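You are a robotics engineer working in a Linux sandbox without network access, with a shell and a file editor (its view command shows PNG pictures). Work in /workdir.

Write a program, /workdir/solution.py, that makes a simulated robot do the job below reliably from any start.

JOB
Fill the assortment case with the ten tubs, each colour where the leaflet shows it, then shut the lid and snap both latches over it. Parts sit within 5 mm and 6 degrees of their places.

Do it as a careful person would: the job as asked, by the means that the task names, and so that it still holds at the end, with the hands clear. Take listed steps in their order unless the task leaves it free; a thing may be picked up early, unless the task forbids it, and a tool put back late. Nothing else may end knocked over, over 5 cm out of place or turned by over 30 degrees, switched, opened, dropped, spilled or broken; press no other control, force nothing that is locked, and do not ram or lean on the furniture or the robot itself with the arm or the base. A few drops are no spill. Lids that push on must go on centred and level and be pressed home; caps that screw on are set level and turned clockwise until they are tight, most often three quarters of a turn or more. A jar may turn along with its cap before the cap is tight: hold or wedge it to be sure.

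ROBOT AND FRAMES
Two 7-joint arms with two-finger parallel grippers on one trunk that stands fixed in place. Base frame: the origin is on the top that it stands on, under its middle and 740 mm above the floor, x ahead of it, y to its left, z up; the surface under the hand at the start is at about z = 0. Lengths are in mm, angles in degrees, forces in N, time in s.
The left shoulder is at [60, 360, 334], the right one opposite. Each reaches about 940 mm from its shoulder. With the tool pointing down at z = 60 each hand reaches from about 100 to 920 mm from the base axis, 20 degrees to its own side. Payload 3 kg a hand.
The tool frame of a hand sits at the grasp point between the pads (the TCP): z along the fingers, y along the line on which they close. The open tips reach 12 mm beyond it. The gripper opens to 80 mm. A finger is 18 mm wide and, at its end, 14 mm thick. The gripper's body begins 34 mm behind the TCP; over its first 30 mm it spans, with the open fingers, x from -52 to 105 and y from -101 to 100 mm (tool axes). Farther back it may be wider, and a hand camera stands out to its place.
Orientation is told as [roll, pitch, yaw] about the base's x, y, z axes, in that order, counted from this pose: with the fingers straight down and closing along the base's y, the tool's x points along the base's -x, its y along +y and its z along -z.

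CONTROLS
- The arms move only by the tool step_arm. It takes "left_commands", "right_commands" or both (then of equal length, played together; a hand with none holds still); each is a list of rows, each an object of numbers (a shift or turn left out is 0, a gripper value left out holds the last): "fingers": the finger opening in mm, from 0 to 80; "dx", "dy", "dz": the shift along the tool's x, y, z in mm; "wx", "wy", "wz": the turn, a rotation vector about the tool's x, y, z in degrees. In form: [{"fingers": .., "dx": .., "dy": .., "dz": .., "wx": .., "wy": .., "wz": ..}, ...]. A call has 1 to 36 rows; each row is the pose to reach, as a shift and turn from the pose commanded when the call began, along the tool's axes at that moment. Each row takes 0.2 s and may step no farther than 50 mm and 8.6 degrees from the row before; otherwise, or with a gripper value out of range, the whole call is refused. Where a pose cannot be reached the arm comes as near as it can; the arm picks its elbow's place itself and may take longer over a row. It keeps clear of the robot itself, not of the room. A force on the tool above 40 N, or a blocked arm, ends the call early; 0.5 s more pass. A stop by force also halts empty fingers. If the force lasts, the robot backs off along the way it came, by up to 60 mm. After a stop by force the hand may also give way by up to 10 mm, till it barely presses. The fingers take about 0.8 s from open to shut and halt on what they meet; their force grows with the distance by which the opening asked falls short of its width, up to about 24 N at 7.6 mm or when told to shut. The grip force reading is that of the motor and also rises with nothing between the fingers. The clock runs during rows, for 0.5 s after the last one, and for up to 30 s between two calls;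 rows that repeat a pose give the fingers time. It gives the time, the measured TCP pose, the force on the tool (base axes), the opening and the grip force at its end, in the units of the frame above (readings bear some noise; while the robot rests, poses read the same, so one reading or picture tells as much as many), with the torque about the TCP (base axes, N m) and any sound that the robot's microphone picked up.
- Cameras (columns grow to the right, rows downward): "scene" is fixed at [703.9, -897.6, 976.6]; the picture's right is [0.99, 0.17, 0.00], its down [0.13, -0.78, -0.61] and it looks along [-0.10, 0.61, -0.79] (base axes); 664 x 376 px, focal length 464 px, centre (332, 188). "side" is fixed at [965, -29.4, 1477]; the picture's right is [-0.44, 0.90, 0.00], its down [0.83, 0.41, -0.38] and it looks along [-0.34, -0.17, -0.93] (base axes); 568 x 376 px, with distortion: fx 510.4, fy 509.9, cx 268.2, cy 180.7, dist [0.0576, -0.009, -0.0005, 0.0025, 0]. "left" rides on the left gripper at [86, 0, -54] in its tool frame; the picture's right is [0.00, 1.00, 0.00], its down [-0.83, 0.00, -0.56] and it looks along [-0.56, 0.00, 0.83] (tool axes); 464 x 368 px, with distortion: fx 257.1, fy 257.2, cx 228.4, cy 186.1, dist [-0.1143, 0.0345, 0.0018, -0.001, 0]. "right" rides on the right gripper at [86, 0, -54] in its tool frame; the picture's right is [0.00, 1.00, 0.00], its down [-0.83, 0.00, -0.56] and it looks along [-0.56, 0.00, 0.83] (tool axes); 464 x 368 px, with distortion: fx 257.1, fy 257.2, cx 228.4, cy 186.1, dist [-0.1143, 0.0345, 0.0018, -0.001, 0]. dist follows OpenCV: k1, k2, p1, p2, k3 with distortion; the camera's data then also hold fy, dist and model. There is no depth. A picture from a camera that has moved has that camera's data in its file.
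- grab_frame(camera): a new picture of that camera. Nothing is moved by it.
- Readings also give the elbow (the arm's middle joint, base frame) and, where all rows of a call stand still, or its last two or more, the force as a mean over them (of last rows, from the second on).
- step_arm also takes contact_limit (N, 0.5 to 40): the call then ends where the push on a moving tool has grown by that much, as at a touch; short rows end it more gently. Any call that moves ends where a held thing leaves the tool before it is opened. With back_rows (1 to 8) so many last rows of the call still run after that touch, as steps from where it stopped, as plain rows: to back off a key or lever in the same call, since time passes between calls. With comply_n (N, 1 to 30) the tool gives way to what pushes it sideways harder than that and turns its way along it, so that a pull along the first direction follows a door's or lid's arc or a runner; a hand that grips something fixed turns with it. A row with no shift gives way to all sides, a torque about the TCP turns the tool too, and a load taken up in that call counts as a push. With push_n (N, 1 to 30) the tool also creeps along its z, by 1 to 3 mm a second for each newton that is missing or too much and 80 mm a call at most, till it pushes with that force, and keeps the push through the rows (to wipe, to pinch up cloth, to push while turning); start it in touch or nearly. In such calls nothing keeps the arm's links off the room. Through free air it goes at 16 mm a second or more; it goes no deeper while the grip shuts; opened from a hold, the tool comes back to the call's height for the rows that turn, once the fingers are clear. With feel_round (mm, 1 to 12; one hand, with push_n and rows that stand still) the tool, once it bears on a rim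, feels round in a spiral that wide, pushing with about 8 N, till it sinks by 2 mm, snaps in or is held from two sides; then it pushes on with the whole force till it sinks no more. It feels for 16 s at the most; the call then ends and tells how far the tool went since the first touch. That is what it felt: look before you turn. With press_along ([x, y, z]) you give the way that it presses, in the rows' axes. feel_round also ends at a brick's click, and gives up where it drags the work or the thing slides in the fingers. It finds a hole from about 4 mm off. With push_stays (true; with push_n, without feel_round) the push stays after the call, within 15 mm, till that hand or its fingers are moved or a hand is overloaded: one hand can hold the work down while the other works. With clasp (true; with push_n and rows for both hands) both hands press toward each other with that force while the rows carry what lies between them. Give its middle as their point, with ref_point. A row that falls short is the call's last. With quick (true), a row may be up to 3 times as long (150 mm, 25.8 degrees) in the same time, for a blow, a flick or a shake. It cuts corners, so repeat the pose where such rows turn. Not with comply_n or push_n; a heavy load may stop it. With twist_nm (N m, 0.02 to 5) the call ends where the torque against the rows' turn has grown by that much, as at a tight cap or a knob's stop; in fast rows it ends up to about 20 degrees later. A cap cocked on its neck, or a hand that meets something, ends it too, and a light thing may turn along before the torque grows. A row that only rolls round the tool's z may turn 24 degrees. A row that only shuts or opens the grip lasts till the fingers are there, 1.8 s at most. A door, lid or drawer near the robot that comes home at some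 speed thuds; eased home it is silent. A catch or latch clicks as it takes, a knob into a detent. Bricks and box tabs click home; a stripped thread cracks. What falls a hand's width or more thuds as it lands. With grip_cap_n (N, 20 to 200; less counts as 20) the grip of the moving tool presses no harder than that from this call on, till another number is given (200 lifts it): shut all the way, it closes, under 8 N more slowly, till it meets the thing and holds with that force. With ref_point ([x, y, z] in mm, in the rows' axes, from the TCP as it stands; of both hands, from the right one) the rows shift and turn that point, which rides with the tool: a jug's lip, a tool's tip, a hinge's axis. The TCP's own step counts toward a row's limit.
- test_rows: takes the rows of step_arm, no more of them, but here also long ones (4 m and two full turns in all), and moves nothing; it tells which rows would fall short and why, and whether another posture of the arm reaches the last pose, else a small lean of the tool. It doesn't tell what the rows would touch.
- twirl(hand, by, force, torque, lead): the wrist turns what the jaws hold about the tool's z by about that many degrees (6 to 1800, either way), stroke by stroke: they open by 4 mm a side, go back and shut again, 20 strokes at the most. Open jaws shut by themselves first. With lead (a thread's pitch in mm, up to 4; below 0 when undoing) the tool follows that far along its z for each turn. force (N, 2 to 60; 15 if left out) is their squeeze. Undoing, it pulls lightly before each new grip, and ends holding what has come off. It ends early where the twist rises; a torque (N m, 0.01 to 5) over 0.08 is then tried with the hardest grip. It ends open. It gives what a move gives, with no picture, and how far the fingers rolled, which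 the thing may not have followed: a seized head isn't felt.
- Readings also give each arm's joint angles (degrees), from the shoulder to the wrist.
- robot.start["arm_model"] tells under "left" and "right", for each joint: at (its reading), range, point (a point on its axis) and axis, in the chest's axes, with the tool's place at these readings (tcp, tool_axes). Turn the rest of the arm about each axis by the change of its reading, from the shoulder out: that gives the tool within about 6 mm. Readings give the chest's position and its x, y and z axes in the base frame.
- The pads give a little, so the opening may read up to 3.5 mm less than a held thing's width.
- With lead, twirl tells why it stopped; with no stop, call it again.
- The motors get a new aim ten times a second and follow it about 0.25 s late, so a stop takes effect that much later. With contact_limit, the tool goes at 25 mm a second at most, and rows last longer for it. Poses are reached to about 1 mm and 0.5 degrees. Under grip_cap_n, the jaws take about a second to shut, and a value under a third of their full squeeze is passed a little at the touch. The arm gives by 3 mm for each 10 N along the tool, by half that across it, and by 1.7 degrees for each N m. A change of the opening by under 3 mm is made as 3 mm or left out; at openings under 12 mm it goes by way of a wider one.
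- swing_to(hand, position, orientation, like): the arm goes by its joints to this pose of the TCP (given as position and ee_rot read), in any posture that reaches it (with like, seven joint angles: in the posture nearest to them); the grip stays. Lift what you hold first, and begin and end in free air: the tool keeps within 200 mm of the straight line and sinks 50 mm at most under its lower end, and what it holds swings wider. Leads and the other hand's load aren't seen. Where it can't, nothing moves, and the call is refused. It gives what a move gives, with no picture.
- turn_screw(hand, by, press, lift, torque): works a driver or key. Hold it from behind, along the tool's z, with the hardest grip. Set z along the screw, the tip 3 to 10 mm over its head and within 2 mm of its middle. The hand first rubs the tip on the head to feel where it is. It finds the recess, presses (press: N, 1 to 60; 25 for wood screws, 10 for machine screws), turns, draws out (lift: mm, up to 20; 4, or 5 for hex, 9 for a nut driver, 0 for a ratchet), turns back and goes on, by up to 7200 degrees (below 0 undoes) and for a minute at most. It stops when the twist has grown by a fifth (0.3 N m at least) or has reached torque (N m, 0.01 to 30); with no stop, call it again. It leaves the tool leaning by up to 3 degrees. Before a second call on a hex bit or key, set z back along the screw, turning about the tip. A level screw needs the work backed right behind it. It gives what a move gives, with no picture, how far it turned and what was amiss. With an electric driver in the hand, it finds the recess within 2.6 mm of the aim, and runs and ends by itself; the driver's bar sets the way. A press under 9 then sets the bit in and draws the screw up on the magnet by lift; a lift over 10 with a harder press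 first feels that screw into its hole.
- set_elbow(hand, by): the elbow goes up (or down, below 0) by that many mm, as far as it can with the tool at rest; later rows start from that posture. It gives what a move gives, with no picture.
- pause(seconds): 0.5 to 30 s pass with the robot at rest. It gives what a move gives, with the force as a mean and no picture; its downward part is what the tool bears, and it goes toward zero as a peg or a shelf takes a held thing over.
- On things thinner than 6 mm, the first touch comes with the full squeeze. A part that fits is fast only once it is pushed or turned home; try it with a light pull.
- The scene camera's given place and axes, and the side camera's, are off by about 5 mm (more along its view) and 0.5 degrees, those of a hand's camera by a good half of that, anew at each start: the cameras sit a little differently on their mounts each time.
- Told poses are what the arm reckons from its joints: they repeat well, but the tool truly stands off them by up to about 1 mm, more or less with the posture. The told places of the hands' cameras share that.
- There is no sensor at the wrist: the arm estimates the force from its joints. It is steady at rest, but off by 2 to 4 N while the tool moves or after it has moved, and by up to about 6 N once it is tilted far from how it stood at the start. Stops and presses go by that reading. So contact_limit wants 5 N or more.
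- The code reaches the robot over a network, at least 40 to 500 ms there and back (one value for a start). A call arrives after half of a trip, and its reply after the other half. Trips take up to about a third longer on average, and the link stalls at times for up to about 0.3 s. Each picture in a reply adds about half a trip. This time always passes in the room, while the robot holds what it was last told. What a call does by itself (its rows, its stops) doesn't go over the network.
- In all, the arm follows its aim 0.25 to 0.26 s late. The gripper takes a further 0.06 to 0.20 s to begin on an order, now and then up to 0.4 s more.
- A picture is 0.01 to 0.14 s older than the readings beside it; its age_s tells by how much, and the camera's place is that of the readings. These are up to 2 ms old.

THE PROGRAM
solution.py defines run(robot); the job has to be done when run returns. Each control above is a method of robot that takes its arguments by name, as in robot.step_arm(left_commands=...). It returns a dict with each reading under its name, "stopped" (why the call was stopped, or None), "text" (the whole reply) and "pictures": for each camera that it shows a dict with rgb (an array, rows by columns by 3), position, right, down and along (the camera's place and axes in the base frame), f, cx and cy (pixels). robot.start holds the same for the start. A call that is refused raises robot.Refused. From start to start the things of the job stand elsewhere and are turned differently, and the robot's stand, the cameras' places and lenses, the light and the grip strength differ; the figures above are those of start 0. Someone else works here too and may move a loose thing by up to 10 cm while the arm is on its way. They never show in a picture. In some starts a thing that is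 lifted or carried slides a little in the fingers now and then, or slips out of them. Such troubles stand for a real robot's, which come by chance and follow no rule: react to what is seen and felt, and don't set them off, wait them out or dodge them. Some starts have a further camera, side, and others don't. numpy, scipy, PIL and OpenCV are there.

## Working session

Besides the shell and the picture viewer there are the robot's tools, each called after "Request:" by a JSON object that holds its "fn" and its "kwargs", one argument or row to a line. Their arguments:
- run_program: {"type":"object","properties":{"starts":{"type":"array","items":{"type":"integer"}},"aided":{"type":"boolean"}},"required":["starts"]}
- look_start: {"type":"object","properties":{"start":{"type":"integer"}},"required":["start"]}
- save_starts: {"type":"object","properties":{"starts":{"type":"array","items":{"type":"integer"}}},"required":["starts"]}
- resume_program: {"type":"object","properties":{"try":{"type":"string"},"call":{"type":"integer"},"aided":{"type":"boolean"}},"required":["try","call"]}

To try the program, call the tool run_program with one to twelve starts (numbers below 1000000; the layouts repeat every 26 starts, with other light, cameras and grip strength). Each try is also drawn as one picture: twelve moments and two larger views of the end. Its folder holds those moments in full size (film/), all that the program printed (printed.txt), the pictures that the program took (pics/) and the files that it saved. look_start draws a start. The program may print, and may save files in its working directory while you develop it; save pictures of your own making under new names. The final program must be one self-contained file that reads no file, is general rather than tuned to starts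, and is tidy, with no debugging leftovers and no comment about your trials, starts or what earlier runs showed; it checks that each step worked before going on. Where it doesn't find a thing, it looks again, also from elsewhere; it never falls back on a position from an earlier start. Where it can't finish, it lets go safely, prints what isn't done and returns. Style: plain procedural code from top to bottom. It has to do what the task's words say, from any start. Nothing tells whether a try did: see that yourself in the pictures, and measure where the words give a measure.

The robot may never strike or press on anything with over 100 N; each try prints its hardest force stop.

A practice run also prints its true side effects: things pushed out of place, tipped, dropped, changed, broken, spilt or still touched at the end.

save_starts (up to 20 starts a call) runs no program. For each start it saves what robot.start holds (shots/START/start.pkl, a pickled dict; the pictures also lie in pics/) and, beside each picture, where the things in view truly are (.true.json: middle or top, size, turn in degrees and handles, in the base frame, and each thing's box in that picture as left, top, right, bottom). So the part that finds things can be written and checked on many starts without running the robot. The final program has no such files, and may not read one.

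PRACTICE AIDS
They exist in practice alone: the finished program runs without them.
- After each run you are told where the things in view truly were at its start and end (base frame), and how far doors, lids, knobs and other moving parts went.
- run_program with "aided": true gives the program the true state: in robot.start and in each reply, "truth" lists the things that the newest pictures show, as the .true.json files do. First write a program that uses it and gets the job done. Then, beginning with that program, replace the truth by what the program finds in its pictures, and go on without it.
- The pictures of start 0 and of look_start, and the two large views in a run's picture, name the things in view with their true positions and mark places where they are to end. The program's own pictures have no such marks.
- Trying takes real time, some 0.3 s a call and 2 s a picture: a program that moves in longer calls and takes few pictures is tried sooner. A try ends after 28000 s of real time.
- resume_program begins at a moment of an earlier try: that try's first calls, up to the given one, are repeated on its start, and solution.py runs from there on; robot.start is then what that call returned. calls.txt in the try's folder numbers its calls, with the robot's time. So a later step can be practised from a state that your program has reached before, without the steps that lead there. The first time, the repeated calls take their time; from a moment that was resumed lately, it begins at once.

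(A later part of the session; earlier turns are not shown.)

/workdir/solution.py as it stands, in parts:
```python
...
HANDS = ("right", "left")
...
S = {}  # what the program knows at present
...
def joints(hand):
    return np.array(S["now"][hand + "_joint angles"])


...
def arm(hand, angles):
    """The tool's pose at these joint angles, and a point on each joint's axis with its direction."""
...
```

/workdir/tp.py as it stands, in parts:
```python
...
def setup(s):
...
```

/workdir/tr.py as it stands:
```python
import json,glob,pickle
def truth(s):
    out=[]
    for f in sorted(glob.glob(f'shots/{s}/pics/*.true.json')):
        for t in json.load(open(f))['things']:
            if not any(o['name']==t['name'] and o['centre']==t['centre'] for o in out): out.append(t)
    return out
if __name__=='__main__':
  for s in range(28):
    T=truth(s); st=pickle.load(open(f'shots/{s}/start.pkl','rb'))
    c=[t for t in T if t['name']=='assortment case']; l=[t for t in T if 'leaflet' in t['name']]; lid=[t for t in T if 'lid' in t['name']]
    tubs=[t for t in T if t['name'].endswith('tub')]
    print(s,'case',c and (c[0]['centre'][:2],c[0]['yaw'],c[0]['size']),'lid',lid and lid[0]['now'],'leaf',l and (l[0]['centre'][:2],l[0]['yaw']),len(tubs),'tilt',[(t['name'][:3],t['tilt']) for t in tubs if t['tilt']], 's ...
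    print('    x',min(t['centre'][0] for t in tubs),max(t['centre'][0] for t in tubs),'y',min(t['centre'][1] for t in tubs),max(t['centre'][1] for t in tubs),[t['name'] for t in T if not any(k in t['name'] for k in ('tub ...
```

```bash
cd /workdir; cat src/h_job.py src/z_dev.py
```

```text
# ---------------------------------------------------------------- filling the case

def forget(tub):
    S["tubs"] = [other for other in S["tubs"] if other is not tub]


def holding(hand):
    return bool(S["held"]) and -8 < opening(hand) - S["held"]["width"] < 4


def check_hold(hand, pic):
    """Measures how the tub sits in the fingers. False if it is gone or can't be made out."""
    if not holding(hand):
        return False
    held = S["held"]
    across = abs(held["grip"][:3, 1])
    pose, merit = refit(TUB[held["colour"]], held["colour"], pic["tool"] @ inverse(held["grip"]),
                        np.r_[4 - 3 * across, 1.5 + 6 * across], [pic], (16, 9, 5, 3, 2))
    if merit > 0.75 or merit > 0.4 and not held.get("sure"):
        held["grip"] = inverse(pose) @ pic["tool"]
        held["sure"] = merit > 0.75
    return True


def take(plan):
    """Looks at a tub once more from close by, grips it and lifts it. True if it is in the fingers."""
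    hand, tub, grip, colour = plan["hand"], plan["tub"], plan["grip"], plan["tub"]["colour"]
    planned = tub["pose"] @ grip
    take_turn(hand)
    if not travel(hand, shifted(planned, plan["back"]), plan["spread"], [planned]):
        S["missed"].append(planned)
        return False
    pic = unhidden(snap(hand), tub["pose"][:3, 3], things(tub))
    seen, merit = refit(TUB[colour], colour, tub["pose"], LOOSE, [pic], (9, 5, 3, 2))
    if merit < 0.55:
        S["missed"].append(planned)
        forget(tub)
        return False
    tub["pose"] = seen
    pose = tub["pose"] @ grip
    cost, back, spread = way_in(tub, grip, plan["width"])
    if cost == np.inf or max(apart(pose, planned)) > 12:
        return False
    play(hand, glide(tool(hand), shifted(pose, back), 15) + glide(shifted(pose, back), shifted(pose, 0.4 * back), 20), spread)
    forget(tub)
    if feel(hand, pose) < 3:
        set_fingers(hand, 0)
        S["held"] = dict(colour=colour, grip=grip, width=plan["width"], origin=pose)
    if not holding(hand):
        S["missed"].append(pose)
        set_fingers(hand, spread)
        S["held"] = None
    move(hand, shifted(tool(hand), back), 12)
    return holding(hand)


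def let_go(hand):
    set_fingers(hand, S["held"]["width"] + 16)
    S["held"] = None
    move(hand, shifted(tool(hand), 80 * UP), 15)


def release_for(hand, slot):
    """The tool's poses with the held tub just over the case and at its release, or None."""
    held = S["held"]
    release = best_release(hand, held["colour"], held["grip"], held["width"], slot)[1]
    return None if release is None else (shifted(release, UP * (RIM + 12 - held_solid(release)[:, 2].min())), release)


def put_in(hand, slot):
    """Lowers the held tub into its pocket and lets it go. False if it is still held or was lost on the way."""
    for _ in range(3):
        poses = release_for(hand, slot)
        pic = poses and locate_case(hand, lean_and_yaw(poses[1])[1])
        poses = pic and check_hold(hand, pic) and release_for(hand, slot)
        if not poses or not travel(hand, poses[0], onward=poses[1:]) or not check_hold(hand, snap(hand)):
            return False
        poses = release_for(hand, slot)
        if not poses or max(apart(tool(hand), poses[0])) > 14:
            continue
        move(hand, poses[0])
        feel(hand, poses[1])
        if not holding(hand):
            move(hand, shifted(tool(hand), 80 * UP))
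            return False
        if held_solid(tool(hand))[:, 2].min() < RIM - 12:
            let_go(hand)
            return True
        move(hand, shifted(poses[0], 20 * UP))
    return False


def press_home(hand, slot, pose):
    """Presses on a tub that stands proud, and draws it toward its place."""
    top = apply(pose, TUB[slot["colour"]]["solid"][4:])
    high = (top.mean(0) + top[top[:, 2].argmax()]) / 2
    toward = (seat_pose(slot)[:3, 3] - apply(pose, -22 * UP)) * [1, 1, 0]
    for yaw in (90, -90):
        touch = frame(high + 12 * UP, (0, 0, heading(S["case"]))) @ tool_pose((0, 0, 0), yaw, -12 * np.sign(yaw) - 10 * (yaw < 0))
        if gap(apply(touch, HAND), things()) > 3 and travel(hand, shifted(touch, 25 * UP), 0, [touch]):
            feel(hand, shifted(touch, -5 * UP), 10)
            move(hand, shifted(tool(hand), np.clip(toward, -4, 4) - 1.5 * UP))
            move(hand, shifted(tool(hand), 80 * UP))
            set_fingers(hand, 80)
            return


def check_seat(hand, slot):
    """Marks a pocket as filled if its tub is seen to sit in it, if need be after pressing it home."""
    good, pose = seated(slot, [snap(hand)])
    for presses_left in (2, 1, 0):
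        if good:
            break
        good, pose = seated(slot, look_from(hand, views_round(hand, seat_pose(slot)[:3, 3], 290, 15), 2))
        if not good and presses_left and apart(pose, seat_pose(slot))[0] < 12:
            press_home(hand, slot, pose)
    slot["filled"] = good


def set_down(hand):
    """Stands the held tub on a free place, or else where it came from, and lets it go once it touches."""
    for _ in range(3):
        spot = best_spot(hand, S["held"]["colour"], S["held"]["grip"])
        pose = S["held"]["origin"] if spot is None else spot
        if travel(hand, shifted(pose, 65 * UP), onward=[pose]) and holding(hand):
            check_hold(hand, snap(hand))
            feel(hand, shifted(pose, -8 * UP), 6)
            if holding(hand) and (spot is None or held_solid(tool(hand))[:, 2].min() < 22):
                let_go(hand)
                return
            move(hand, shifted(pose, 80 * UP))
        if not holding(hand):
            return
        S["spots"] = [(rough, place) for rough, place in S["spots"] if np.linalg.norm((place - pose[:3, 3])[:2]) > 70]


def next_move():
    """The next tub to move: into its pocket, else to a better place, else out of the way of one that can't be had."""
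    pairs = open_pairs()
    for slot, tub in pairs:
        if not tub["sure"]:
            return dict(tub=tub)
        plan = plan_move(tub, slot) or S["detours"].count(tub["colour"]) < 7 and plan_move(tub, None)
        if plan:
            return plan
    for _, tub in pairs:
        for other in sorted(S["tubs"], key=lambda other: apart(other["pose"], tub["pose"])[0]):
            plan = other is not tub and apart(other["pose"], tub["pose"])[0] < 130 and plan_move(other, None)
            if plan:
                return plan
    return None


def move_tub(plan):
    """Carries a plan out. Wherever the tub doesn't end in its pocket, it is looked for again."""
    tub, place = plan["tub"], plan["tub"]["pose"][:3, 3]
    missing = len(missing_colours())
    if "hand" not in plan:
        forget(tub)
    elif take(plan):
        if plan["slot"] and put_in(plan["hand"], plan["slot"]):
            check_seat(plan["hand"], plan["slot"])
        elif holding(plan["hand"]):
            S["detours"].append(tub["colour"])
            set_down(plan["hand"])
        place = tool(plan["hand"])[:3, 3]
    if holding(S["hand"]):
        return
    S["held"] = None
    if len(missing_colours()) > missing:
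        search_near(place)
    if len(missing_colours()) > missing:
        search()


def all_seated():
    """Looks the filled case over from several sides. A pocket whose tub doesn't sit in it counts as empty again."""
    hand = nearer_hand(S["case"][:3, 3])
    pic = locate_case(hand, 0)
    pics = [pic] * bool(pic) + look_from(hand, views_round(hand, apply(S["case"], 40 * UP), 300, 15), 2)
    for slot in S["slots"]:
        good, pose = seated(slot, pics)
        if not good:
            press_home(hand, slot, pose)
            check_seat(hand, slot)
    return all(slot["filled"] for slot in S["slots"])


def fill_case():
    search()
    for _ in range(30):
        if all(slot["filled"] for slot in S["slots"]) and all_seated():
            return True
        plan = next_move()
        if plan is None:
            locate_case(nearer_hand(S["case"][:3, 3]), 0)
            search()
            plan = next_move()
        if plan is None:
            return False
        move_tub(plan)
        if S["held"]:
            return False
    return False


# ---------------------------------------------------------------- the lid and the latches

def lid_height(hand, limit):
    """Feels with the shut fingertips how high the lid's front stands."""
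    turn = frame(turn=turn_of(inverse(S["case"]) @ tool(hand)))
    touch = tip_pose(turn, 0, -60, LID_TOP, -1)
    play(hand, glide(tool(hand), shifted(touch, 22 * UP), 15), 0)
    feel(hand, shifted(touch, -8 * UP), limit)
    height = LID_TOP + tool(hand)[2, 3] - touch[2, 3]
    move(hand, shifted(touch, 30 * UP))
    return height


def shut_lid():
    for _ in range(3):
        plan = plan_lid()
        plan = plan and locate_case(plan[0], lean_and_yaw(plan[1][0])[1]) and plan_lid()
        if not plan:
            continue
        hand, poses, widths = plan
        take_turn(hand)
        if not travel(hand, shifted(poses[0], 50 * UP), widths[0], poses):
            continue
        if feel(hand, poses[0]) > 3 or not play(hand, poses, widths):
            move(hand, shifted(tool(hand), 70 * UP))
            continue
        front = shifted(tool(hand), -10 * S["case"][:3, 1])
        play(hand, [front, *glide(front, shifted(front, 35 * UP), 15)])
        height = lid_height(hand, 7)
        if height > LID_TOP + 2:
            height = lid_height(hand, 22)
        move(hand, shifted(tool(hand), 60 * UP))
        if height > LID_TOP - 3.5:
            S["lid"] = 0
            return height < LID_TOP + 3
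    return False


def come_down(hand, poses, away):
    """Brings shut fingers down beside the case, from the given side, to the first of some poses."""
    near = shifted(poses[0], 10 * away)
    if not travel(hand, shifted(near, 20 * away + 70 * UP), 0, [near, *poses]):
        return False
    return move(hand, near) and move(hand, poses[0], 4) and apart(tool(hand), poses[0])[0] < 2.5


def take_places(hand, arc, backing):
    """Brings one hand before a latch and the other behind the case, whichever has to go first."""
    jobs = [(other_hand(hand), [backing], S["case"][:3, 1]), (hand, arc, -S["case"][:3, 1])]
    for first, second in (jobs, jobs[::-1]):
        take_turn(first[0])
        if come_down(*first) and come_down(*second):
            return True
        draw_back(hand)
    return False


def draw_back(hand):
    """Takes both hands off the case, the given one to its front."""
    low = [(mover, side * S["case"][:3, 1]) for mover, side in ((hand, -1), (other_hand(hand), 1)) if tool(mover)[2, 3] < 90]
    for mover, away in low:
        move(mover, shifted(tool(mover), 22 * away), 5)
    for mover, away in low:
        move(mover, shifted(tool(mover), 20 * away + 80 * UP))


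def push_latch(hand, arc):
    """Raises a latch and pushes it on in small steps. True if it clicked."""
    back, unloaded = S["case"][:3, 1], force(hand)
    S["heard"] = ""
    going = play(hand, arc)
    for _ in range(24):
        if going and "click" not in S["heard"] and (unloaded - force(hand)) @ back < 35:
            going = move(hand, shifted(tool(hand), 2 * back))
    draw_back(hand)
    return "click" in S["heard"]


def snap_latch(x):
    for attempt in range(5):
        plans = locate_case(nearer_hand(S["case"][:3, 3]), 0) and plan_latch(x)
        if plans and take_places(*plans[attempt % len(plans)]) and push_latch(*plans[attempt % len(plans)][:2]):
            S["latches"][x] = 0
            return True
    return False


# ---------------------------------------------------------------- the job

def do_job():
    """Gives what was left undone, or None."""
    for hand in reversed(HANDS):
        move(hand, raised(tool(hand), 380))
    if not survey():
        return "nothing was done: the case or the leaflet's plan wasn't found"
    if not fill_case():
        empty = ", ".join(slot["colour"] for slot in S["slots"] if not slot["filled"])
        return f"tubs not seated ({empty}); the lid and the latches are open"
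    if not shut_lid():
        return "the lid isn't shut and the latches are open"
    left = [x for x in LATCH_X if not snap_latch(x)]
    return f"{len(left)} of the two latches didn't click" if left else None


def clear_away():
    """Sets down what is still held and takes both hands out of the way."""
    hand = S["hand"]
    if holding(hand):
        feel(hand, shifted(tool(hand), -UP * tool(hand)[2, 3]), 6)
        let_go(hand)
    for hand in (*HANDS, HANDS[0]):
        park(hand)


def run(robot):
    start = robot.start
    chest = frame(start["chest position"])
    chest[:3, :3] = np.transpose(start["chest axes"])
    S.clear()
    S.update(robot=robot, now=dict(start), chest=chest, hand="right", heard="", wood={}, case=None, leaflet=None,
             slots=[], tubs=[], spots=[], held=None, missed=[], detours=[], lid=LID_OPEN,
             latches={x: LATCH_OPEN for x in LATCH_X}, eye={hand: np.eye(4) for hand in HANDS})
    S["shoulder"] = {hand: arm(hand, joints(hand))[1][1] for hand in HANDS}
    S["mount"] = {hand: inverse(tool(hand)) @ told_pose(start["pictures"][hand]) for hand in HANDS}
    try:
        undone = do_job()
    except robot.Refused as refusal:
        undone = f"the job was broken off, as a call was refused ({refusal})"
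    clear_away()
    print(f"Not done: {undone}." if undone else "Done: ten tubs seated, the lid shut and both latches snapped.")


import pickle, time, traceback, copy
np.set_printoptions(suppress=True, linewidth=200, precision=1)
D = dict(n=0, truth=[], depth=0, states={}, log=open("log.txt", "w"))
def say(*a):
    print(f"{D['n']:4d} {S['now']['clock']:5.0f}s" + " " * D["depth"], *a, file=D["log"], flush=True)
def state():
    return copy.deepcopy({k: v for k, v in S.items() if k not in ("robot", "now", "spots")})
class Proxy:
    def __init__(s, robot): s.r = robot; s.start = robot.start; s.Refused = robot.Refused
    def __getattr__(s, name):
        def call(**k):
            try: r = getattr(s.r, name)(**k)
            except s.r.Refused as e:
                D["n"] += 1; say("REFUSED", name, str(e)[:200]); raise
            D["n"] += 1
            if r.get("truth"): D["truth"] = r["truth"]
            if name == "grab_frame": D["states"][D["n"]] = dict(S=state(), width=opening(k["camera"]), hand=k["camera"], truth=r.get("truth"), raw={a: b for a, b in r["pictures"][k["camera"]].items() if a != "rgb"})
            if name == "swing_to": say("swing", k["hand"], np.array(k["like"]), "->", np.array(r[k["hand"] + "_joint angles"]))
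            if r.get("stopped"): say("STOP", str(r["stopped"])[:75].replace("the force on the tool", "force"))
            if r.get("heard"): say("heard", r["heard"])
            if name == "step_arm":
                h = "left" if "left_commands" in k else "right"; row = k[h + "_commands"][-1]
                goal = tool(h) @ frame([row.get(a, 0) for a in ("dx", "dy", "dz")], [row.get(a, 0) for a in ("wx", "wy", "wz")])
                miss = np.linalg.norm(goal[:3, 3] - r[h + "_position"])
                if miss > 6 and not r.get("stopped"): say("SHORT", h, round(miss, 1), np.array(r[h + "_joint angles"]), r["text"][:200].replace("\n", " "))
            return r
        return call
def true_of(name, place):
    c = [t for t in D["truth"] if t["name"] == name]
    return min(c, key=lambda t: np.linalg.norm(np.subtract(t["centre"], place))) if c else None
def tub_text(colour, pose):
    t = true_of(colour + " tub", pose[:3, 3])
    text = f"{colour} {pose[:3, 3]} tilt{np.degrees(np.arccos(min(pose[2, 2], 1))):.0f}"
    return text + (f" err{pose[:3, 3] - t['centre']} tilt{t['tilt']:.0f}" if t else "")
def case_text():
    t = true_of("assortment case", (0, 0, 0))
    if not t or S["case"] is None: return str(S["case"] is not None and S["case"][:2, 3])
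    E = inverse(frame([*t["centre"][:2], 0], (0, 0, t["yaw"])) @ frame((0, 2.7, 0))) @ S["case"]
    return f"case {S['case'][:2, 3]} {heading(S['case']):.1f} err{E[:2, 3]} {heading(E):.1f}"
def hook(name, before=None, after=None):
    f = globals()[name]
    def g(*a, **k):
        if before: say(name, before(*a, **k))
        D["depth"] += 1
        try: r = f(*a, **k)
        finally: D["depth"] -= 1
        text = after(r, *a, **k) if after else None
        if text is not None: say(name, "=", text)
        return r
    globals()[name] = g
_quality = quality
def quality(*a, **k):
    D["q"] = _quality(*a, **k); return D["q"]
_seated = seated
def seated(slot, pics):
    good, pose = _seated(slot, pics)
    t = true_of(slot["colour"] + " tub", seat_pose(slot)[:3, 3])
    if t and SEAT_BY_TRUTH:
        return bool(np.linalg.norm(seat_pose(slot)[:3, 3] - t["centre"]) < 5.5 and t["tilt"] < 4), pose
    return good, pose
SEAT_BY_TRUTH = True
def held_text(r, hand, pic):
    t = S["held"] and true_of(S["held"]["colour"] + " tub", pic["tool"][:3, 3])
    return f"{r} w{opening(hand)} est{inverse(S['held']['grip'])[:3, 3]} true{apply(inverse(pic['tool']), t['centre'])}" if t else str(r)
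hook("check_hold", None, held_text)
hook("survey", None, lambda r: f"{r} {case_text()} eye {[np.r_[e[:3, 3], turn_of(e)] for e in S['eye'].values()]} missing {missing_colours()} spots {len(S['spots'])}")
hook("move_tub", lambda p: tub_text(p["tub"]["colour"], p["tub"]["pose"]) + (f" {p['hand']} cost{p['cost']:.0f} w{p['width']:.0f} at{p['grip'][:3, 3]} -> {p['slot']['place'] if p['slot'] else 'spot'}" if "hand" in p else " study"))
hook("refit", None, lambda r, shape, colour, pose, *a: f"q{r[1]:.2f} moved{(inverse(pose) @ r[0])[:3, 3]}{turn_of(inverse(pose) @ r[0])} " + tub_text(colour, r[0]))
hook("take", None, lambda r, p: f"{r} w{opening(p['hand'])}")
hook("locate_case", None, lambda r, *a: f"{bool(r)} q{D['q']:.2f} {case_text()}")
hook("feel", None, lambda r, h, *a: f"left {r:.1f} F{force(h)}" + (f" low{held_solid(tool(h))[:, 2].min():.0f}" if S["held"] else ""))
hook("put_in", None, lambda r, *a: r)
hook("check_seat", None, lambda r, h, slot: slot["filled"])
hook("press_home", lambda *a: "")
hook("set_down", lambda *a: "")
hook("search_near", lambda p: p, lambda r, p: f"missing {missing_colours()} " + (tub_text(S["tubs"][-1]["colour"], S["tubs"][-1]["pose"]) if S["tubs"] else ""))
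hook("search", None, lambda r: f"missing {missing_colours()}")
hook("sweep", lambda *a: a)
hook("travel", None, lambda r, h, goal, *a, **k: None if r else f"FAILED {h} {goal[:3, 3]} at {tool(h)[:3, 3]} {joints(h)}")
hook("all_seated", None, lambda r: r)
hook("lid_height", None, lambda r, *a: f"{r:.1f}")
hook("shut_lid", None, lambda r: r)
hook("take_places", None, lambda r, h, *a: f"{r} {h}")
hook("draw_back", lambda h: f"F{force(h)} at{apply(inverse(S['case']), tool(h)[:3, 3])}")
hook("snap_latch", None, lambda r, x: r)
_run = run
def run(robot):
    try: _run(Proxy(robot))
    except Exception:
        traceback.print_exc(file=D["log"]); print("CRASH", traceback.format_exc()[-300:])
    D["log"].flush()
    pickle.dump(dict(states=D["states"], end=state(), spots=S["spots"]), open("states.pkl", "wb"))
```

```bash
cd /workdir; cat x2.py; cat rl.py; cat lg.py; ls runs | tail -40
```

```text
from rl import *
def sharpness(shape, poses, pic):
    first, second, left, right = shape["edges"].T
    shown = facing(shape, poses, pic, None)
    local = shape["corners"][first, None] + (shape["corners"][second] - shape["corners"][first])[:, None] * np.linspace(0.1, 0.9, 6)[:, None]
    pixels = project(pic, local.reshape(-1, 3) @ poses[:, :3, :3].transpose(0, 2, 1) + poses[:, None, :3, 3]).reshape(len(poses), -1, 6, 2)
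    along = pixels[:, :, -1] - pixels[:, :, 0]
    length = np.linalg.norm(along, axis=-1) + 1e-6
    across = (along[..., ::-1] * [1, -1] * WID / length[..., None])[:, :, None]
    clear = sample(pic["clear"], pixels)
    if "tone" not in pic["maps"]: pic["maps"]["tone"] = np.log(cv2.GaussianBlur(pic["light"], (0, 0), 0.8) + 0.03)
    tone = pic["maps"]["tone"]
    step = np.linalg.norm(((sample(tone, pixels + across) - sample(tone, pixels - across)) * clear[..., None]).sum(2), axis=-1) / (clear.sum(2) + 1e-6)
    weight = clear.mean(2) * length * np.maximum(shown[:, left], shown[:, right])
    return (weight * (step / (step + SAT) - BASE)).sum(1) / 1000
BASE=0.4
WID,SAT=2,0.3
_em=edge_marks
def edge_marks2(shape, pose, pic, colour, reach):
    if colour: return _em(shape,pose,pic,colour,reach)
    shown = facing(shape, pose[None], pic, colour)[0]
    corners = apply(pose, shape["corners"])
    points, ways = [np.zeros((0, 3))], [np.zeros((0, 3))]
    for first, second, left, right in shape["edges"]:
        if shown[left] or shown[right]:
            along = corners[second] - corners[first]
            length = np.linalg.norm(along)
            points.append(corners[first] + np.linspace(3, length - 3, int(length / 2.5))[:, None] * along / length)
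            ways.append(np.tile(along, (len(points[-1]), 1)))
    points, ways = np.vstack(points), np.vstack(ways)
    pixels = project(pic, points)
    slope = np.stack([project(pic, points + 0.1 * axis) - pixels for axis in np.eye(3)], -1) / 0.1
    outward = np.einsum("nij,nj->ni", slope, ways)[:, ::-1] * [-1, 1]
    outward /= np.linalg.norm(outward, axis=1, keepdims=True) + 1e-9
    steps = np.arange(-reach - 3, reach + 3.1, 0.5)
    lines = pixels[:, None] + outward[:, None] * steps[:, None]
    change = np.linalg.norm(gaussian_filter1d(sample(pic["light"], lines), 1.6, axis=1, order=1), axis=-1)
    peak = (change >= np.roll(change, 1, 1)) & (change > np.roll(change, -1, 1)) & (abs(steps) <= reach)
    merit = peak * np.sqrt(change) * (1 - 0.5 * (steps / reach) ** 2) * sample(pic["clear"], lines)
    rows, at = np.arange(len(points)), np.clip(merit.argmax(1), 1, len(steps) - 2)
    before, top, after = (change[rows, at + k] for k in (-1, 0, 1))
    offset = steps[at] + 0.25 * (before - after) / np.minimum(before - 2 * top + after, -1e-9)
    weight = np.where(merit[rows, at] > 0, ramp(top/np.linalg.norm(sample(pic["light"],pixels)+.03,axis=-1), 0.005, 0.03), 0)
    good = weight > 0
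    return points[good], np.einsum("ni,nij->nj", outward, slope)[good], offset[good], weight[good]
import rl; rl.edge_marks=edge_marks2
SLIPS=np.array([frame((x,0,z),(0,t,0)) for x in np.arange(-12,12.1,1.5) for z in np.arange(-9,12.1,1.5) for t in range(-24,25,3)])
SIZE=np.array([np.linalg.norm([T[0,3],T[2,3],turn_of(T)[1]/2]) for T in SLIPS])
def find_held(pic,colour,grip):
    shape=TUB[colour]; poses=pic['tool']@SLIPS@inverse(grip)
    def merit(poses):
        total,seen,_=contrast(shape,poses,pic,colour,likeness(pic,colour),4)
        return sharpness(shape,poses,pic)+KC*(total-0.3*seen)/1000
    across=abs(grip[:3,1]); prior=pic['tool']@inverse(grip)
    seeds=[prior,*poses[np.argsort(-merit(poses)+PEN*SIZE)[:NB]]]
    fits=np.array([refine([(shape,None,seed,np.r_[1.5-.7*across,.7+1.3*across],[pic])],(4,2,2))[0][0] for seed in seeds])
    score=merit(fits)-BON*(np.arange(len(fits))>0)
    return score.max(),fits[score.argmax()]
KC,NB,PEN,BON=eval(sys.argv[1])
SAT,BASE,WID=eval(sys.argv[2])
if __name__=='__main__':
  rng=np.random.default_rng(0); out=[]; bad=[]; old=[]
  for r in sorted(glob.glob('runs/014_start*')):
    R=Run(r[5:]); 
    for n in R.states:
        if not R.states[n]['S']['held'] or n>300: continue
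        R.use(n); p=R.pic(n); h=S['held']; c=h['colour']
        t=[t for t in R.truth(n) if t['name']==c+' tub']
        if not t: continue
        t=min(t,key=lambda t:np.linalg.norm(p['tool'][:3,3]-t['centre']))
        t0=time.time(); q,pose=find_held(p,c,h['grip']); dt=time.time()-t0
        d=frame((rng.uniform(-7,7),0,rng.uniform(-7,7)),(0,rng.uniform(-15,15),0))
        q2,pose2=find_held(p,c,h['grip']@d)
        across=abs(h['grip'][:3,1]); po,_=refit(TUB[c],c,p['tool']@inverse(h['grip']),np.r_[4-3*across,1.5+6*across],[p],(16,9,5,3,2))
        err=lambda T:(*(inverse(p['tool'])[:3,:3]@(T[:3,3]-t['centre'])),np.degrees(np.arccos(min(T[2,2],1)))-t['tilt'])
        out.append((*err(pose),*err(pose2),*err(po),q))
        if max(abs(np.array(err(pose))))>3.5 or max(abs(np.array(err(pose2))))>4: print(r[-2:],n,c,f'q{q:.2f} {q2:.2f}',np.array(err(pose)),np.array(err(pose2)),np.array(err(po))); bad.append(draw(p,[(TUB[c],pose),(TUB[c],pose2,(0,255,0))],1))
  out=np.array(out); np.set_printoptions(precision=2); print(len(out),'\n',out.mean(0),'\n',out.std(0),np.percentile(out[:,-1],[0,5,50]))
  if bad: tile('v/a.png',bad[:12],4)
import sys,time,glob,pickle,types,os,copy
for f in sorted(glob.glob('/workdir/src/[a-y]_*.py')): exec(compile(open(f).read(),f,'exec'))
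np.set_printoptions(suppress=True,linewidth=200,precision=1)
class Run:
    def __init__(s,name):
        s.dir='/workdir/runs/'+name; d=pickle.load(open(s.dir+'/states.pkl','rb')); s.states=d['states']; s.end=d['end']; s.spots=d['spots']
        fs=sorted((f for f in glob.glob(s.dir+'/pics/*.png') if not os.path.basename(f).startswith('000')),key=lambda f:int(os.path.basename(f).split('_')[0]))
        s.files=dict(zip(s.states,fs))
        if len(fs)!=len(s.states): print('pics',len(fs),'states',len(s.states))
    def use(s,n):
        S.clear(); S.update(copy.deepcopy(s.states[n]['S'])); S['spots']=s.spots
    def pic(s,n):
        st=s.states[n]; raw=dict(st['raw'],rgb=np.ascontiguousarray(cv2.imread(s.files[n])[...,::-1]))
        p=prepare(raw,st['hand'],st['width']); p['n']=n; p['rgb']=raw['rgb']; return p
    def truth(s,n): return s.states[n]['truth']
def case_truth(T):
    c=[t for t in T if t['name']=='assortment case'][0]; return frame([*c['centre'][:2],0],(0,0,c['yaw']))@frame((0,2.7,0))
def draw(pic,items,k=2,dim=True):
    im=(pic['rgb'][...,::-1]*((0.6+0.4*pic['clear'][...,None]) if dim else 1)).astype(np.uint8); im=cv2.resize(im,None,fx=k,fy=k,interpolation=cv2.INTER_CUBIC)
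    for it in items:
        sh,T=it[:2]; col=it[2] if len(it)>2 else (255,0,255)
        vis=facing(sh,T[None],pic,'')[0]; C=apply(T,sh['corners'])
        for a,b,l,r in sh['edges']:
            if vis[l] or vis[r]:
                uv=project(pic,C[a]+np.linspace(0,1,8)[:,None]*(C[b]-C[a])); cv2.polylines(im,[np.round((uv*k+(k-1)/2)*16).astype(np.int32)],False,col,1,cv2.LINE_AA,4)
    return im
def crop(im,pic,place,r,k):
    c=(project(pic,np.array(place))*k).astype(int); im=cv2.copyMakeBorder(im,r,r,r,r,cv2.BORDER_CONSTANT); c=np.clip(c,0,np.array(im.shape[1::-1])-2*r)
    return im[c[1]:c[1]+2*r,c[0]:c[0]+2*r]
def tile(out,ims,cols):
    H=max(i.shape[0] for i in ims);W=max(i.shape[1] for i in ims); m=np.zeros((H*((len(ims)+cols-1)//cols),W*cols,3),np.uint8)
    for n,i in enumerate(ims): m[n//cols*H:n//cols*H+i.shape[0],n%cols*W:n%cols*W+i.shape[1]]=i
    cv2.imwrite(out,m)
import sys,re
def routine(l):
    t=l[12:].strip()
    if t.startswith('refit = '):
        q=float(re.search(r'q(\S+)',t).group(1)); return q>=0.55
    if t.startswith('check_hold = True'): return True
    if t.startswith('feel = left'): return float(t.split()[3])<2
    if t.startswith('locate_case = True'): return True
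    return t.startswith(('take = True','put_in = True','check_seat = True','search = missing []'))
a,b=(int(sys.argv[2]),int(sys.argv[3])) if len(sys.argv)>3 else (0,99999)
full=len(sys.argv)>4
for l in open(f'/workdir/runs/{sys.argv[1]}/log.txt'):
    try: n=int(l[:4])
    except ValueError: print(l.rstrip()[:150]); continue
    if a<=n<=b and (full or not routine(l)): print(re.sub(r'\s+',' ',l.rstrip().replace('stopped in ','').replace(': force changed by as much as was','')) [:165])
003_start22
004_start0
005_start21
006_start21
007_start21
008_start21
008_start47
008_start73
009_start21
009_start47
010_start21
011_start4
011_start7
012_start0
012_start11
012_start12
012_start14
012_start15
012_start17
012_start19
012_start2
012_start3
012_start6
012_start8
012_start9
013_start0
013_start21
013_start9
014_start26
014_start28
014_start29
014_start30
014_start31
014_start32
014_start33
014_start34
015_start26
```

View /workdir/start0/pics/000_scene.png

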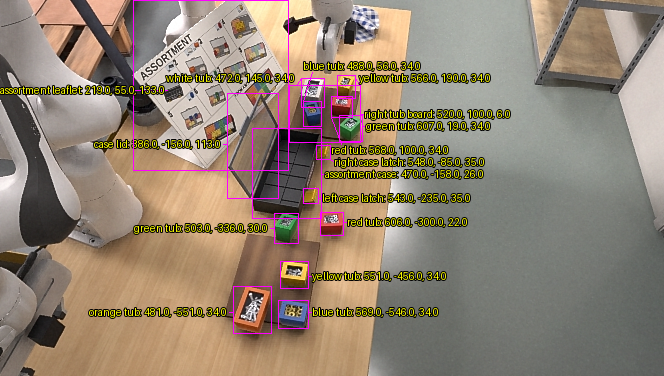

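```bash
cd /workdir; python3 lg.py 014_start29 0 140 full | head -90; cat tp.py | head -70
```

```text
 2 3s sweep (530, 0)
 37 75s survey = True case [ 522.5 -208.1] -36.0 err[-0.3 1.9] 0.0 eye [array([ 0.3, -1.2, -4.1, -0.3, -0. , 0.1]), array([-2. , -1.2, -6.5, -0.2, -0.1, -0. ])] miss
 37 75s search = missing []
 37 75s move_tub orange [ 472.6 -477.4 30.4] tilt1 err[-0.4 0.6 -3.6] tilt0 right cost33 w55 at[ 0. 0. 23.] -> [-82. 28.]
 39 85s refit = q1.00 moved[0.6 0. 0.9][ 0.2 0.2 -0. ] orange [ 472.8 -476.8 31.4] tilt0 err[-0.2 1.2 -2.6] tilt0
 41 89s feel = left 0.9 F[ 1.2 -0.8 -0.9]
 43 94s take = True w54.5
 46 98s locate_case = True q0.94 case [ 521.9 -208.9] -35.8 err[-0.3 0.9] 0.2
 46 98s refit = q1.00 moved[-0.5 1. 0.5][ 0.3 -0.1 -0.2] orange [ 544.6 -175.1 227.1] tilt10 err[-0.4 0.9 -1.9] tilt10
 46 98s check_hold = True w54.5 est[-3.4 1. 22.3] true[-2.3 0.1 20.7]
 48 101s swing right [-93.1 53.1 118.3 153. -69. 43.5 -68.9] -> [-92.4 53.8 117.8 152.8 -69.8 44.3 -68.5]
 51 109s refit = q0.79 moved[-0.1 -0.2 0.1][0.3 0.1 0.1] orange [ 465. -145.9 93.7] tilt28 err[ 0. 1.1 -1.3] tilt28
 51 109s check_hold = True w54.5 est[-3.3 0.8 22.2] true[-2.4 1. 20.8]
 53 114s feel = left 0.6 F[ 1.4 -0.5 -2.2] low16
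 55 118s put_in = True
 56 118s refit = q0.75 moved[ 1.5 1.1 -0.2][ 0.5 -0.9 -0.4] orange [ 473.7 -138.2 27.8] tilt1 err[ 0.7 0.8 -0.2] tilt0
 56 118s check_seat = True
 56 118s move_tub white [464.1 153.5 32.4] tilt0 err[-0.9 1.5 -1.6] tilt0 right cost8 w55 at[ 0. 0. 17.] -> [ 82. -28.]
 60 125s refit = q0.95 moved[ 0.6 -0.7 -1. ][ 0.2 -0.3 -0. ] white [464.8 154.1 31.4] tilt0 err[-0.2 2.1 -2.6] tilt0
 62 129s feel = left 0.2 F[ 1.1 -2.6 -0.9]
 64 134s take = True w54.5
 68 140s locate_case = True q0.96 case [ 522. -208.8] -35.9 err[-0.2 1.1] 0.1
 68 140s refit = q0.48 moved[-1. 0.8 0.9][-0.8 0. 0. ] white [ 542.6 -180.3 234.9] tilt20 err[ 0.6 0.7 -2.1] tilt21
 68 140s check_hold = True w54.5 est[ 1. 0.8 16.1] true[ 2.6 0.9 14.5]
 71 146s refit = q0.53 moved[-0.5 -0.3 0.1][ 0.7 0.3 -0.1] white [ 571.2 -280.2 84.9] tilt1 err[ 1.2 -0.2 -2.1] tilt0
 71 146s check_hold = True w54.5 est[ 1.5 0.5 16.1] true[ 2.6 -0. 14. ]
 73 150s feel = left 0.8 F[ 1.6 0.3 -4.2] low28
 75 153s put_in = True
 76 153s refit = q0.91 moved[ 0.4 0.6 -2.7][-0.1 -0.1 -0.1] white [ 572.7 -279.2 25.3] tilt0 err[ 0.7 -0.2 -2.7] tilt0
 76 153s check_seat = True
 76 153s move_tub red [ 623.7 -419.1 27.8] tilt19 err[-0.3 0.9 -2.2] tilt19 study
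 76 153s search_near [ 623.7 -419.1 27.8]
 83 163s search_near = missing [] red [ 623.8 -418.8 28.4] tilt19 err[-0.2 1.2 -1.6] tilt19
 83 163s move_tub red [567.3 51.8 31.9] tilt1 err[-0.7 1.8 -2.1] tilt0 right cost5 w40 at[ 0. 0. 17.] -> [-102.5 -28. ]
 86 169s refit = q1.00 moved[ 1.3 -0.1 -1.2][ 0.2 -0.8 0.1] red [567.2 50.5 30.6] tilt1 err[-0.8 0.5 -3.4] tilt0
 88 174s feel = left 0.8 F[ 1.2 0.3 -1. ]
 90 178s take = True w39.6
 93 183s locate_case = True q0.98 case [ 522. -208.7] -35.8 err[0.3 0.4] 0.2
 93 183s refit = q1.00 moved[0.9 0.5 1.2][-0.8 0.2 0.2] red [ 545.3 -176.4 235.1] tilt9 err[-0.7 0.6 -1.9] tilt9
 93 183s check_hold = True w39.6 est[-2.3 0.9 15.6] true[-1.5 -0. 13.9]
 96 187s refit = q0.97 moved[-0. -0.4 -0.3][-0.2 -0.2 0.4] red [ 424.2 -171.4 84.2] tilt0 err[ 0.2 0.6 -1.8] tilt0
 96 187s check_hold = True w39.6 est[-2.7 0.9 15.9] true[-1.8 0.7 14.2]
 98 188s STOP row 11 (right hand): force changed by as much as
 98 191s feel = left 18.8 F[ 1.4 -0.7 0.6] low27
 100 194s put_in = True
 101 194s refit = q0.85 moved[-0.2 3.1 -2.2][ 4.8 -2.2 -1.1] red [ 424.1 -168.8 25.8] tilt5 err[ 2.1 3.2 -2.2] tilt0
 101 194s check_seat = True
 101 194s move_tub red [ 623.8 -418.8 28.4] tilt19 err[-0.2 1.2 -1.6] tilt19 right cost5 w40 at[ 0. 0. 17.] -> [102.5 28. ]
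 104 198s refit = q0.92 moved[ 0.3 1.6 -1.7][-0. -0. 0.1] red [ 624.9 -418.9 26.3] tilt19 err[ 0.9 1.1 -3.7] tilt19
 106 203s feel = left 0.8 F[ 1. -1. -2.3]
 108 208s take = True w39.6
 110 210s locate_case = True q0.96 case [ 522.2 -208.4] -35.8 err[0.2 0.7] 0.2
 110 210s refit = q0.99 moved[-0.8 -0.7 1.7][-0.4 -0.7 0.6] red [ 542.4 -179.2 236. ] tilt30 err[-0.6 0.8 -2. ] tilt30
 110 210s check_hold = True w39.6 est[ 3.3 0.8 15. ] true[ 4.3 -0.1 13.2]
 113 213s refit = q1.00 moved[ 0. 0.1 -0.1][0.1 0.1 0.1] red [ 622.5 -245.2 84.1] tilt0 err[ 0.5 1.8 -0.9] tilt0
 113 213s check_hold = True w39.6 est[ 3.3 0.8 15.1] true[ 4.8 0.1 13.8]
 115 214s STOP row 10 (right hand): force changed by as much as
 115 217s feel = left 3.5 F[-0.4 -0.7 0.2] low27
 117 220s put_in = True
 118 220s refit = q0.97 moved[ 0. 1.8 -2.3][2.3 0.3 0.1] red [ 622.7 -244.2 25.7] tilt2 err[ 0.7 1.8 -2.3] tilt0
 118 220s check_seat = True
 118 220s move_tub yellow [566.1 151.4 32.5] tilt1 err[-0.9 1.4 -1.5] tilt0 right cost8 w40 at[ 0. 0. 17.] -> [-61.5 -28. ]
 122 229s refit = q1.00 moved[-1. -1.1 -1.9][ 1. -0.6 0.1] yellow [567.4 150.7 30.6] tilt1 err[ 0.4 0.7 -3.4] tilt0
 124 234s feel = left 0.6 F[ 1.9 -0.3 -0.4]
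 126 238s take = True w39.5
 129 242s locate_case = True q0.92 case [ 522.2 -208. ] -35.8 err[-0. 1.] 0.2
 129 242s refit = q1.00 moved[0.5 0.4 1.8][-0.8 0.9 -0.1] yellow [ 545. -175.6 234.7] tilt9 err[ 0. 0.4 -2.3] tilt9
 129 242s check_hold = True w39.5 est[-2.3 0.5 15. ] true[-1.2 0.3 13. ]
 132 245s refit = q1.00 moved[-0. -0.1 0.1][-0.1 -0. 0.2] yellow [ 456.7 -194.1 85. ] tilt1 err[-0.3 0.9 -2. ] tilt0
 132 245s check_hold = True w39.5 est[-2.3 0.5 15. ] true[-1.4 -0.2 13. ]
 134 249s feel = left 0.3 F[ 1.7 -1.3 -0.6] low30
 136 252s put_in = True
 137 252s refit = q0.99 moved[ 0.6 0.9 -2.8][-0.5 -0.1 -0.6] yellow [ 456.9 -194.3 25.2] tilt1 err[-0.1 0.7 -2.8] tilt0
 137 252s check_seat = True
 137 252s move_tub yellow [ 471.7 -640.7 17.9] tilt1 err[-0.3 0.3 -4.1] tilt0 right cost6 w40 at[ 0. 0. 17.] -> [-20.5 -28. ]
 140 258s refit = q1.00 moved[ 0.1 -0.6 0.8][-0.1 0.5 0.1] yellow [ 472.3 -640.9 18.7] tilt0 err[ 0.3 0.1 -3.3] tilt0
import sys,time,glob,pickle,types
for f in sorted(glob.glob('src/[a-y]_*.py')): exec(compile(open(f).read(),f,'exec'))
np.set_printoptions(suppress=True,linewidth=200,precision=1)
from tr import truth
class Mock:
    class Refused(Exception): pass
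    def __init__(s,start): s.start=start; s.calls=0; s.swings=0
    def put(s,h,T,q):
        e=Rotation.from_matrix((T@frame(turn=(0,180,0)))[:3,:3]).as_euler('xyz',degrees=True)
        return {h+'_position':T[:3,3].tolist(),h+'_ee_rot':e.tolist(),h+'_joint angles':list(q),'stopped':None}
    def step_arm(s,**k):
        h='left' if 'left_commands' in k else 'right'; T=tool(h); rows=k[h+'_commands']; s.calls+=1
        P=[T@frame([r.get(a,0) for a in('dx','dy','dz')],[r.get(a,0) for a in('wx','wy','wz')]) for r in rows]
        for a,b in zip([T]+P,P):
            d,w=apart(a,b); assert d<=50 and w<=8.6,(d,w)
        q=follow(h,joints(h),P)
        if q is None: print('   SHORT',h,joints(h),P[-1][:3,3],sys._getframe(2).f_code.co_name,sys._getframe(3).f_code.co_name); q=[joints(h)]
        r=s.put(h,P[-1],q[-1])
        if 'fingers' in rows[-1]: r[h+'_width']=rows[-1]['fingers']
        return r
    def swing_to(s,hand,position,orientation,like): s.swings+=1; T=arm(hand,like)[0]; assert np.linalg.norm(T[:3,3]-position)<3; return s.put(hand,T,like)
def setup(s):
    st=pickle.load(open(f'shots/{s}/start.pkl','rb')); S.clear()
    chest=frame(st['chest position']); chest[:3,:3]=np.transpose(st['chest axes'])
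    S.update(robot=Mock(st),now=dict(st),chest=chest,held=None,lid=108,latches={x:65 for x in LATCH_X},hand='right',heard='',missed=[],tubs=[],slots=[],case=None,leaflet=None)
    S['shoulder']={h:arm(h,joints(h))[1][1] for h in HANDS}
    for h in HANDS[::-1]: move(h,raised(tool(h),380)); assert park(h)
    try: S.update(pickle.load(open(f'v/w{s}.pkl','rb')))
    except FileNotFoundError:
        c=[t for t in truth(s) if t['name']=='assortment case'][0]; S['case']=frame([*c['centre'][:2],0],(0,0,c['yaw']))@frame((0,2.7,0))
        S['leaflet']=frame((S['case'][0,3]-170,S['case'][1,3]+230,0),(0,0,90))
def fill():
    said=set()
    for n in range(25):
        t0=time.time(); plan=None
        for slot,tub in open_pairs():
            plan=plan_move(tub,slot) or tub['moves']<2 and plan_move(tub,None)
            if plan: break
            if id(tub) not in said: said.add(id(tub)); print('   none for',tub['colour'],tub['pose'][:3,3],tub['pose'][2,:3],slot['place'])
        if not plan: break
        h,g=plan['hand'],plan['grip']; pose=tub['pose']@g; t1=time.time(); take_turn(h)
        ok=travel(h,shifted(pose,plan['back']),plan['spread'],[pose]); move(h,pose); set_fingers(h,plan['width']); move(h,shifted(pose,plan['back']))
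        S['tubs']=[t for t in S['tubs'] if t is not tub]; S['held']=dict(colour=tub['colour'],grip=g)
        if plan['slot']:
            c,rel=best_release(h,tub['colour'],g,plan['width'],slot); L=inverse(S['case'])@rel@inverse(g); low=apply(L,TUB[tub['colour']]['solid'])[:,2].min()
            ok2=travel(h,shifted(rel,UP*(60-low)),None,[rel]); slot['filled']=True; what=f"in z{low:.0f} roll{np.degrees(np.arccos(min(L[2,2],1))):.0f}"
        else:
            rel=best_spot(h,tub['colour'],g)
            if rel is None: print('   no spot'); break
            ok2=travel(h,shifted(rel,UP*40),None,[rel]); P=rel@inverse(g); ax=abs(P[2,:3]).argmax(); v=P[:3,ax]*np.sign(P[2,ax]); k=np.cross(v,UP); P[:3,:3]=frame(turn=k/(np.linalg.norm(k)+1e-9)*np.degrees(np.arccos(min(v[2],1))))[:3,:3]@P[:3,:3]; P[2,3]-=apply(P,TUB[tub['colour']]['solid'])[:,2].min()
            S['tubs'].append(dict(tub,pose=P,moves=tub['moves']+1)); what=f"spot {P[:2,3]} turns {turns_left(tub['colour'],P)}"
        move(h,rel); S['held']=None; set_fingers(h,plan['width']+16); move(h,shifted(rel,UP*80))
        if V or not(ok and ok2) or not plan['slot'] or plan['cost']>30: print(f"  {tub['colour']:6} {h[0]} cost {plan['cost']:.0f} w{plan['width']:.0f}/{plan['spread']:.0f} at{g[:3,3]} pitch{np.degrees(np.arccos(min(1,-g[2,2]))):.0f} lean{np.linalg.norm(lean_and_yaw(pose)[0]):.0f} {what} {ok} {ok2} t{t1-t0:.1f}+{time.time()-t1:.1f}")
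    print('  filled',sum(x['filled'] for x in S['slots']),'calls',S['robot'].calls,'swings',S['robot'].swings)
if __name__=='__main__':
    V=len(sys.argv)>2
    for s in eval(sys.argv[1]):
        print(s); setup(s); fill()
```

```bash
cd /workdir; cat > /tmp/a.py <<'E'
from tp import *
setup(0)
for h in HANDS:
    m=S['robot'].start['arm_model'][h]; print(h,np.array(m['range']).tolist())
    T,p,a=arm(h,joints(h)); print(joints(h)); print(np.c_[p,a*10]); print(T[:3,3])
E
cp /tmp/a.py a_.py; python3 a_.py; cat runs/015_start26/printed.txt | cut -c1-400 | head -20; cat solution.py | tail -30
```

```text
right [[-164.0, 164.0], [-99.0, 99.0], [-164.0, 164.0], [6.0, 174.0], [-164.0, 164.0], [-33.0, 179.0], [-209.0, 119.0]]
[-51.6  -8.6   8.7 125.6   1.4  62.9 -43.7]
[[  60.1 -360.   334.     0.     0.    10. ]
 [  60.1 -360.   334.     7.8    6.2    0. ]
 [  30.9 -323.   646.5   -0.9    1.2    9.9]
 [  90.7 -378.6  658.7    6.8    7.3   -0.2]
 [ 366.4 -639.3  557.     6.4   -6.2   -4.6]
 [ 366.4 -639.3  557.     6.9    7.2    0. ]
 [ 430.  -700.   450.    -0.    -0.   -10. ]]
[ 430. -700.  350.]
left [[-164.0, 164.0], [-99.0, 99.0], [-164.0, 164.0], [6.0, 174.0], [-164.0, 164.0], [-33.0, 179.0], [-209.0, 119.0]]
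[  5.3 -20.8 -38.2 133.2 -14.2  64.1 -24.7]
[[ 59.9 360.  334.    0.    0.  -10. ]
 [ 59.9 360.  334.    0.9  10.    0. ]
 [-52.  370.4 629.3   3.5  -0.3  -9.3]
 [ 13.  415.6 652.4  -5.    8.4  -2.2]
 [350.1 593.2 557.   -8.2  -3.8   4.4]
 [350.1 593.2 557.   -4.2   9.1   0. ]
 [429.9 630.  450.   -0.   -0.   10. ]]
[430. 630. 350.]
clock: 594.8
left_position: [571.8, -88.8, 140.7]
left_ee_rot: [0.2, -0.2, 176.9]
left_ft_force: [0.5, 0.6, 0.2]
left_torque: [-0.03, 0.1, 0.04]
left_width: 0.0
left_finger_force: 18.3
left_joint angles: [62.7, 38.8, -25.1, 95.4, 20.6, 50.4, -154.1]
left_elbow: [209.0, 149.0, 534.1]
right_position: [345.6, -83.2, 133.1]
right_ee_rot: [-0.2, -32.4, 31.5]
right_ft_force: [1.5, -0.7, -1.9]
right_torque: [0.07, -0.08, 0.06]
right_width: 0.0
right_finger_force: 20.2
right_joint angles: [-60.5, 48.2, 87.9, 161.4, -120.1, 43.7, 94.5]
right_elbow: [249.0, -526.1, 541.9]
right joints allow a turn about the tool's z of: [50.0, -350.0]
chest position: [-0.1, 0.1, 333.9]
chest axes: [[1.0, 0.0, 0.0], [0.0, 1.0, 0.0], [0.0, 0.0, 1.0]]
    """Takes a hand to a pose through free air. True if it got there."""
    legs = route(hand, goal, width, onward)
    if legs is None:
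        swing_over(hand, goal, onward)
        legs = route(hand, goal, width, onward)
    return legs is not None and go_along(hand, legs, width) and apart(tool(hand), goal)[0] < 10


def park(hand):
    goal = tool_pose((430, 630, 350), 0) if hand == "left" else tool_pose((430, -700, 350), 0)
    return apart(tool(hand), goal)[0] < 10 or travel(hand, goal)


def take_turn(hand):
    park(other_hand(hand))
    S["hand"] = hand

def run(robot):
    start = robot.start
    S.update(robot=robot, now=dict(start), heard="")
    np.set_printoptions(suppress=True, precision=1)
    print(start["text"][:900])
    here = tool("right")
    r = robot.test_rows(right_commands=rows_for("right", [shifted(here, UP*30), shifted(here, UP*100), shifted(here,(0,-100,100))]))
    print({k:v for k,v in r.items() if k not in ("pictures",)})
    r = robot.step_arm(right_commands=rows_for("right", [shifted(here, UP*30), shifted(here, UP*60)]))
    print(r["text"][:1200]); print(r.keys())
    note(r); here = tool("right")
    r = robot.test_rows(right_commands=rows_for("right", [shifted(here, (50,0,0)), shifted(here, (100,0,0))]))
    print(r["text"])
```

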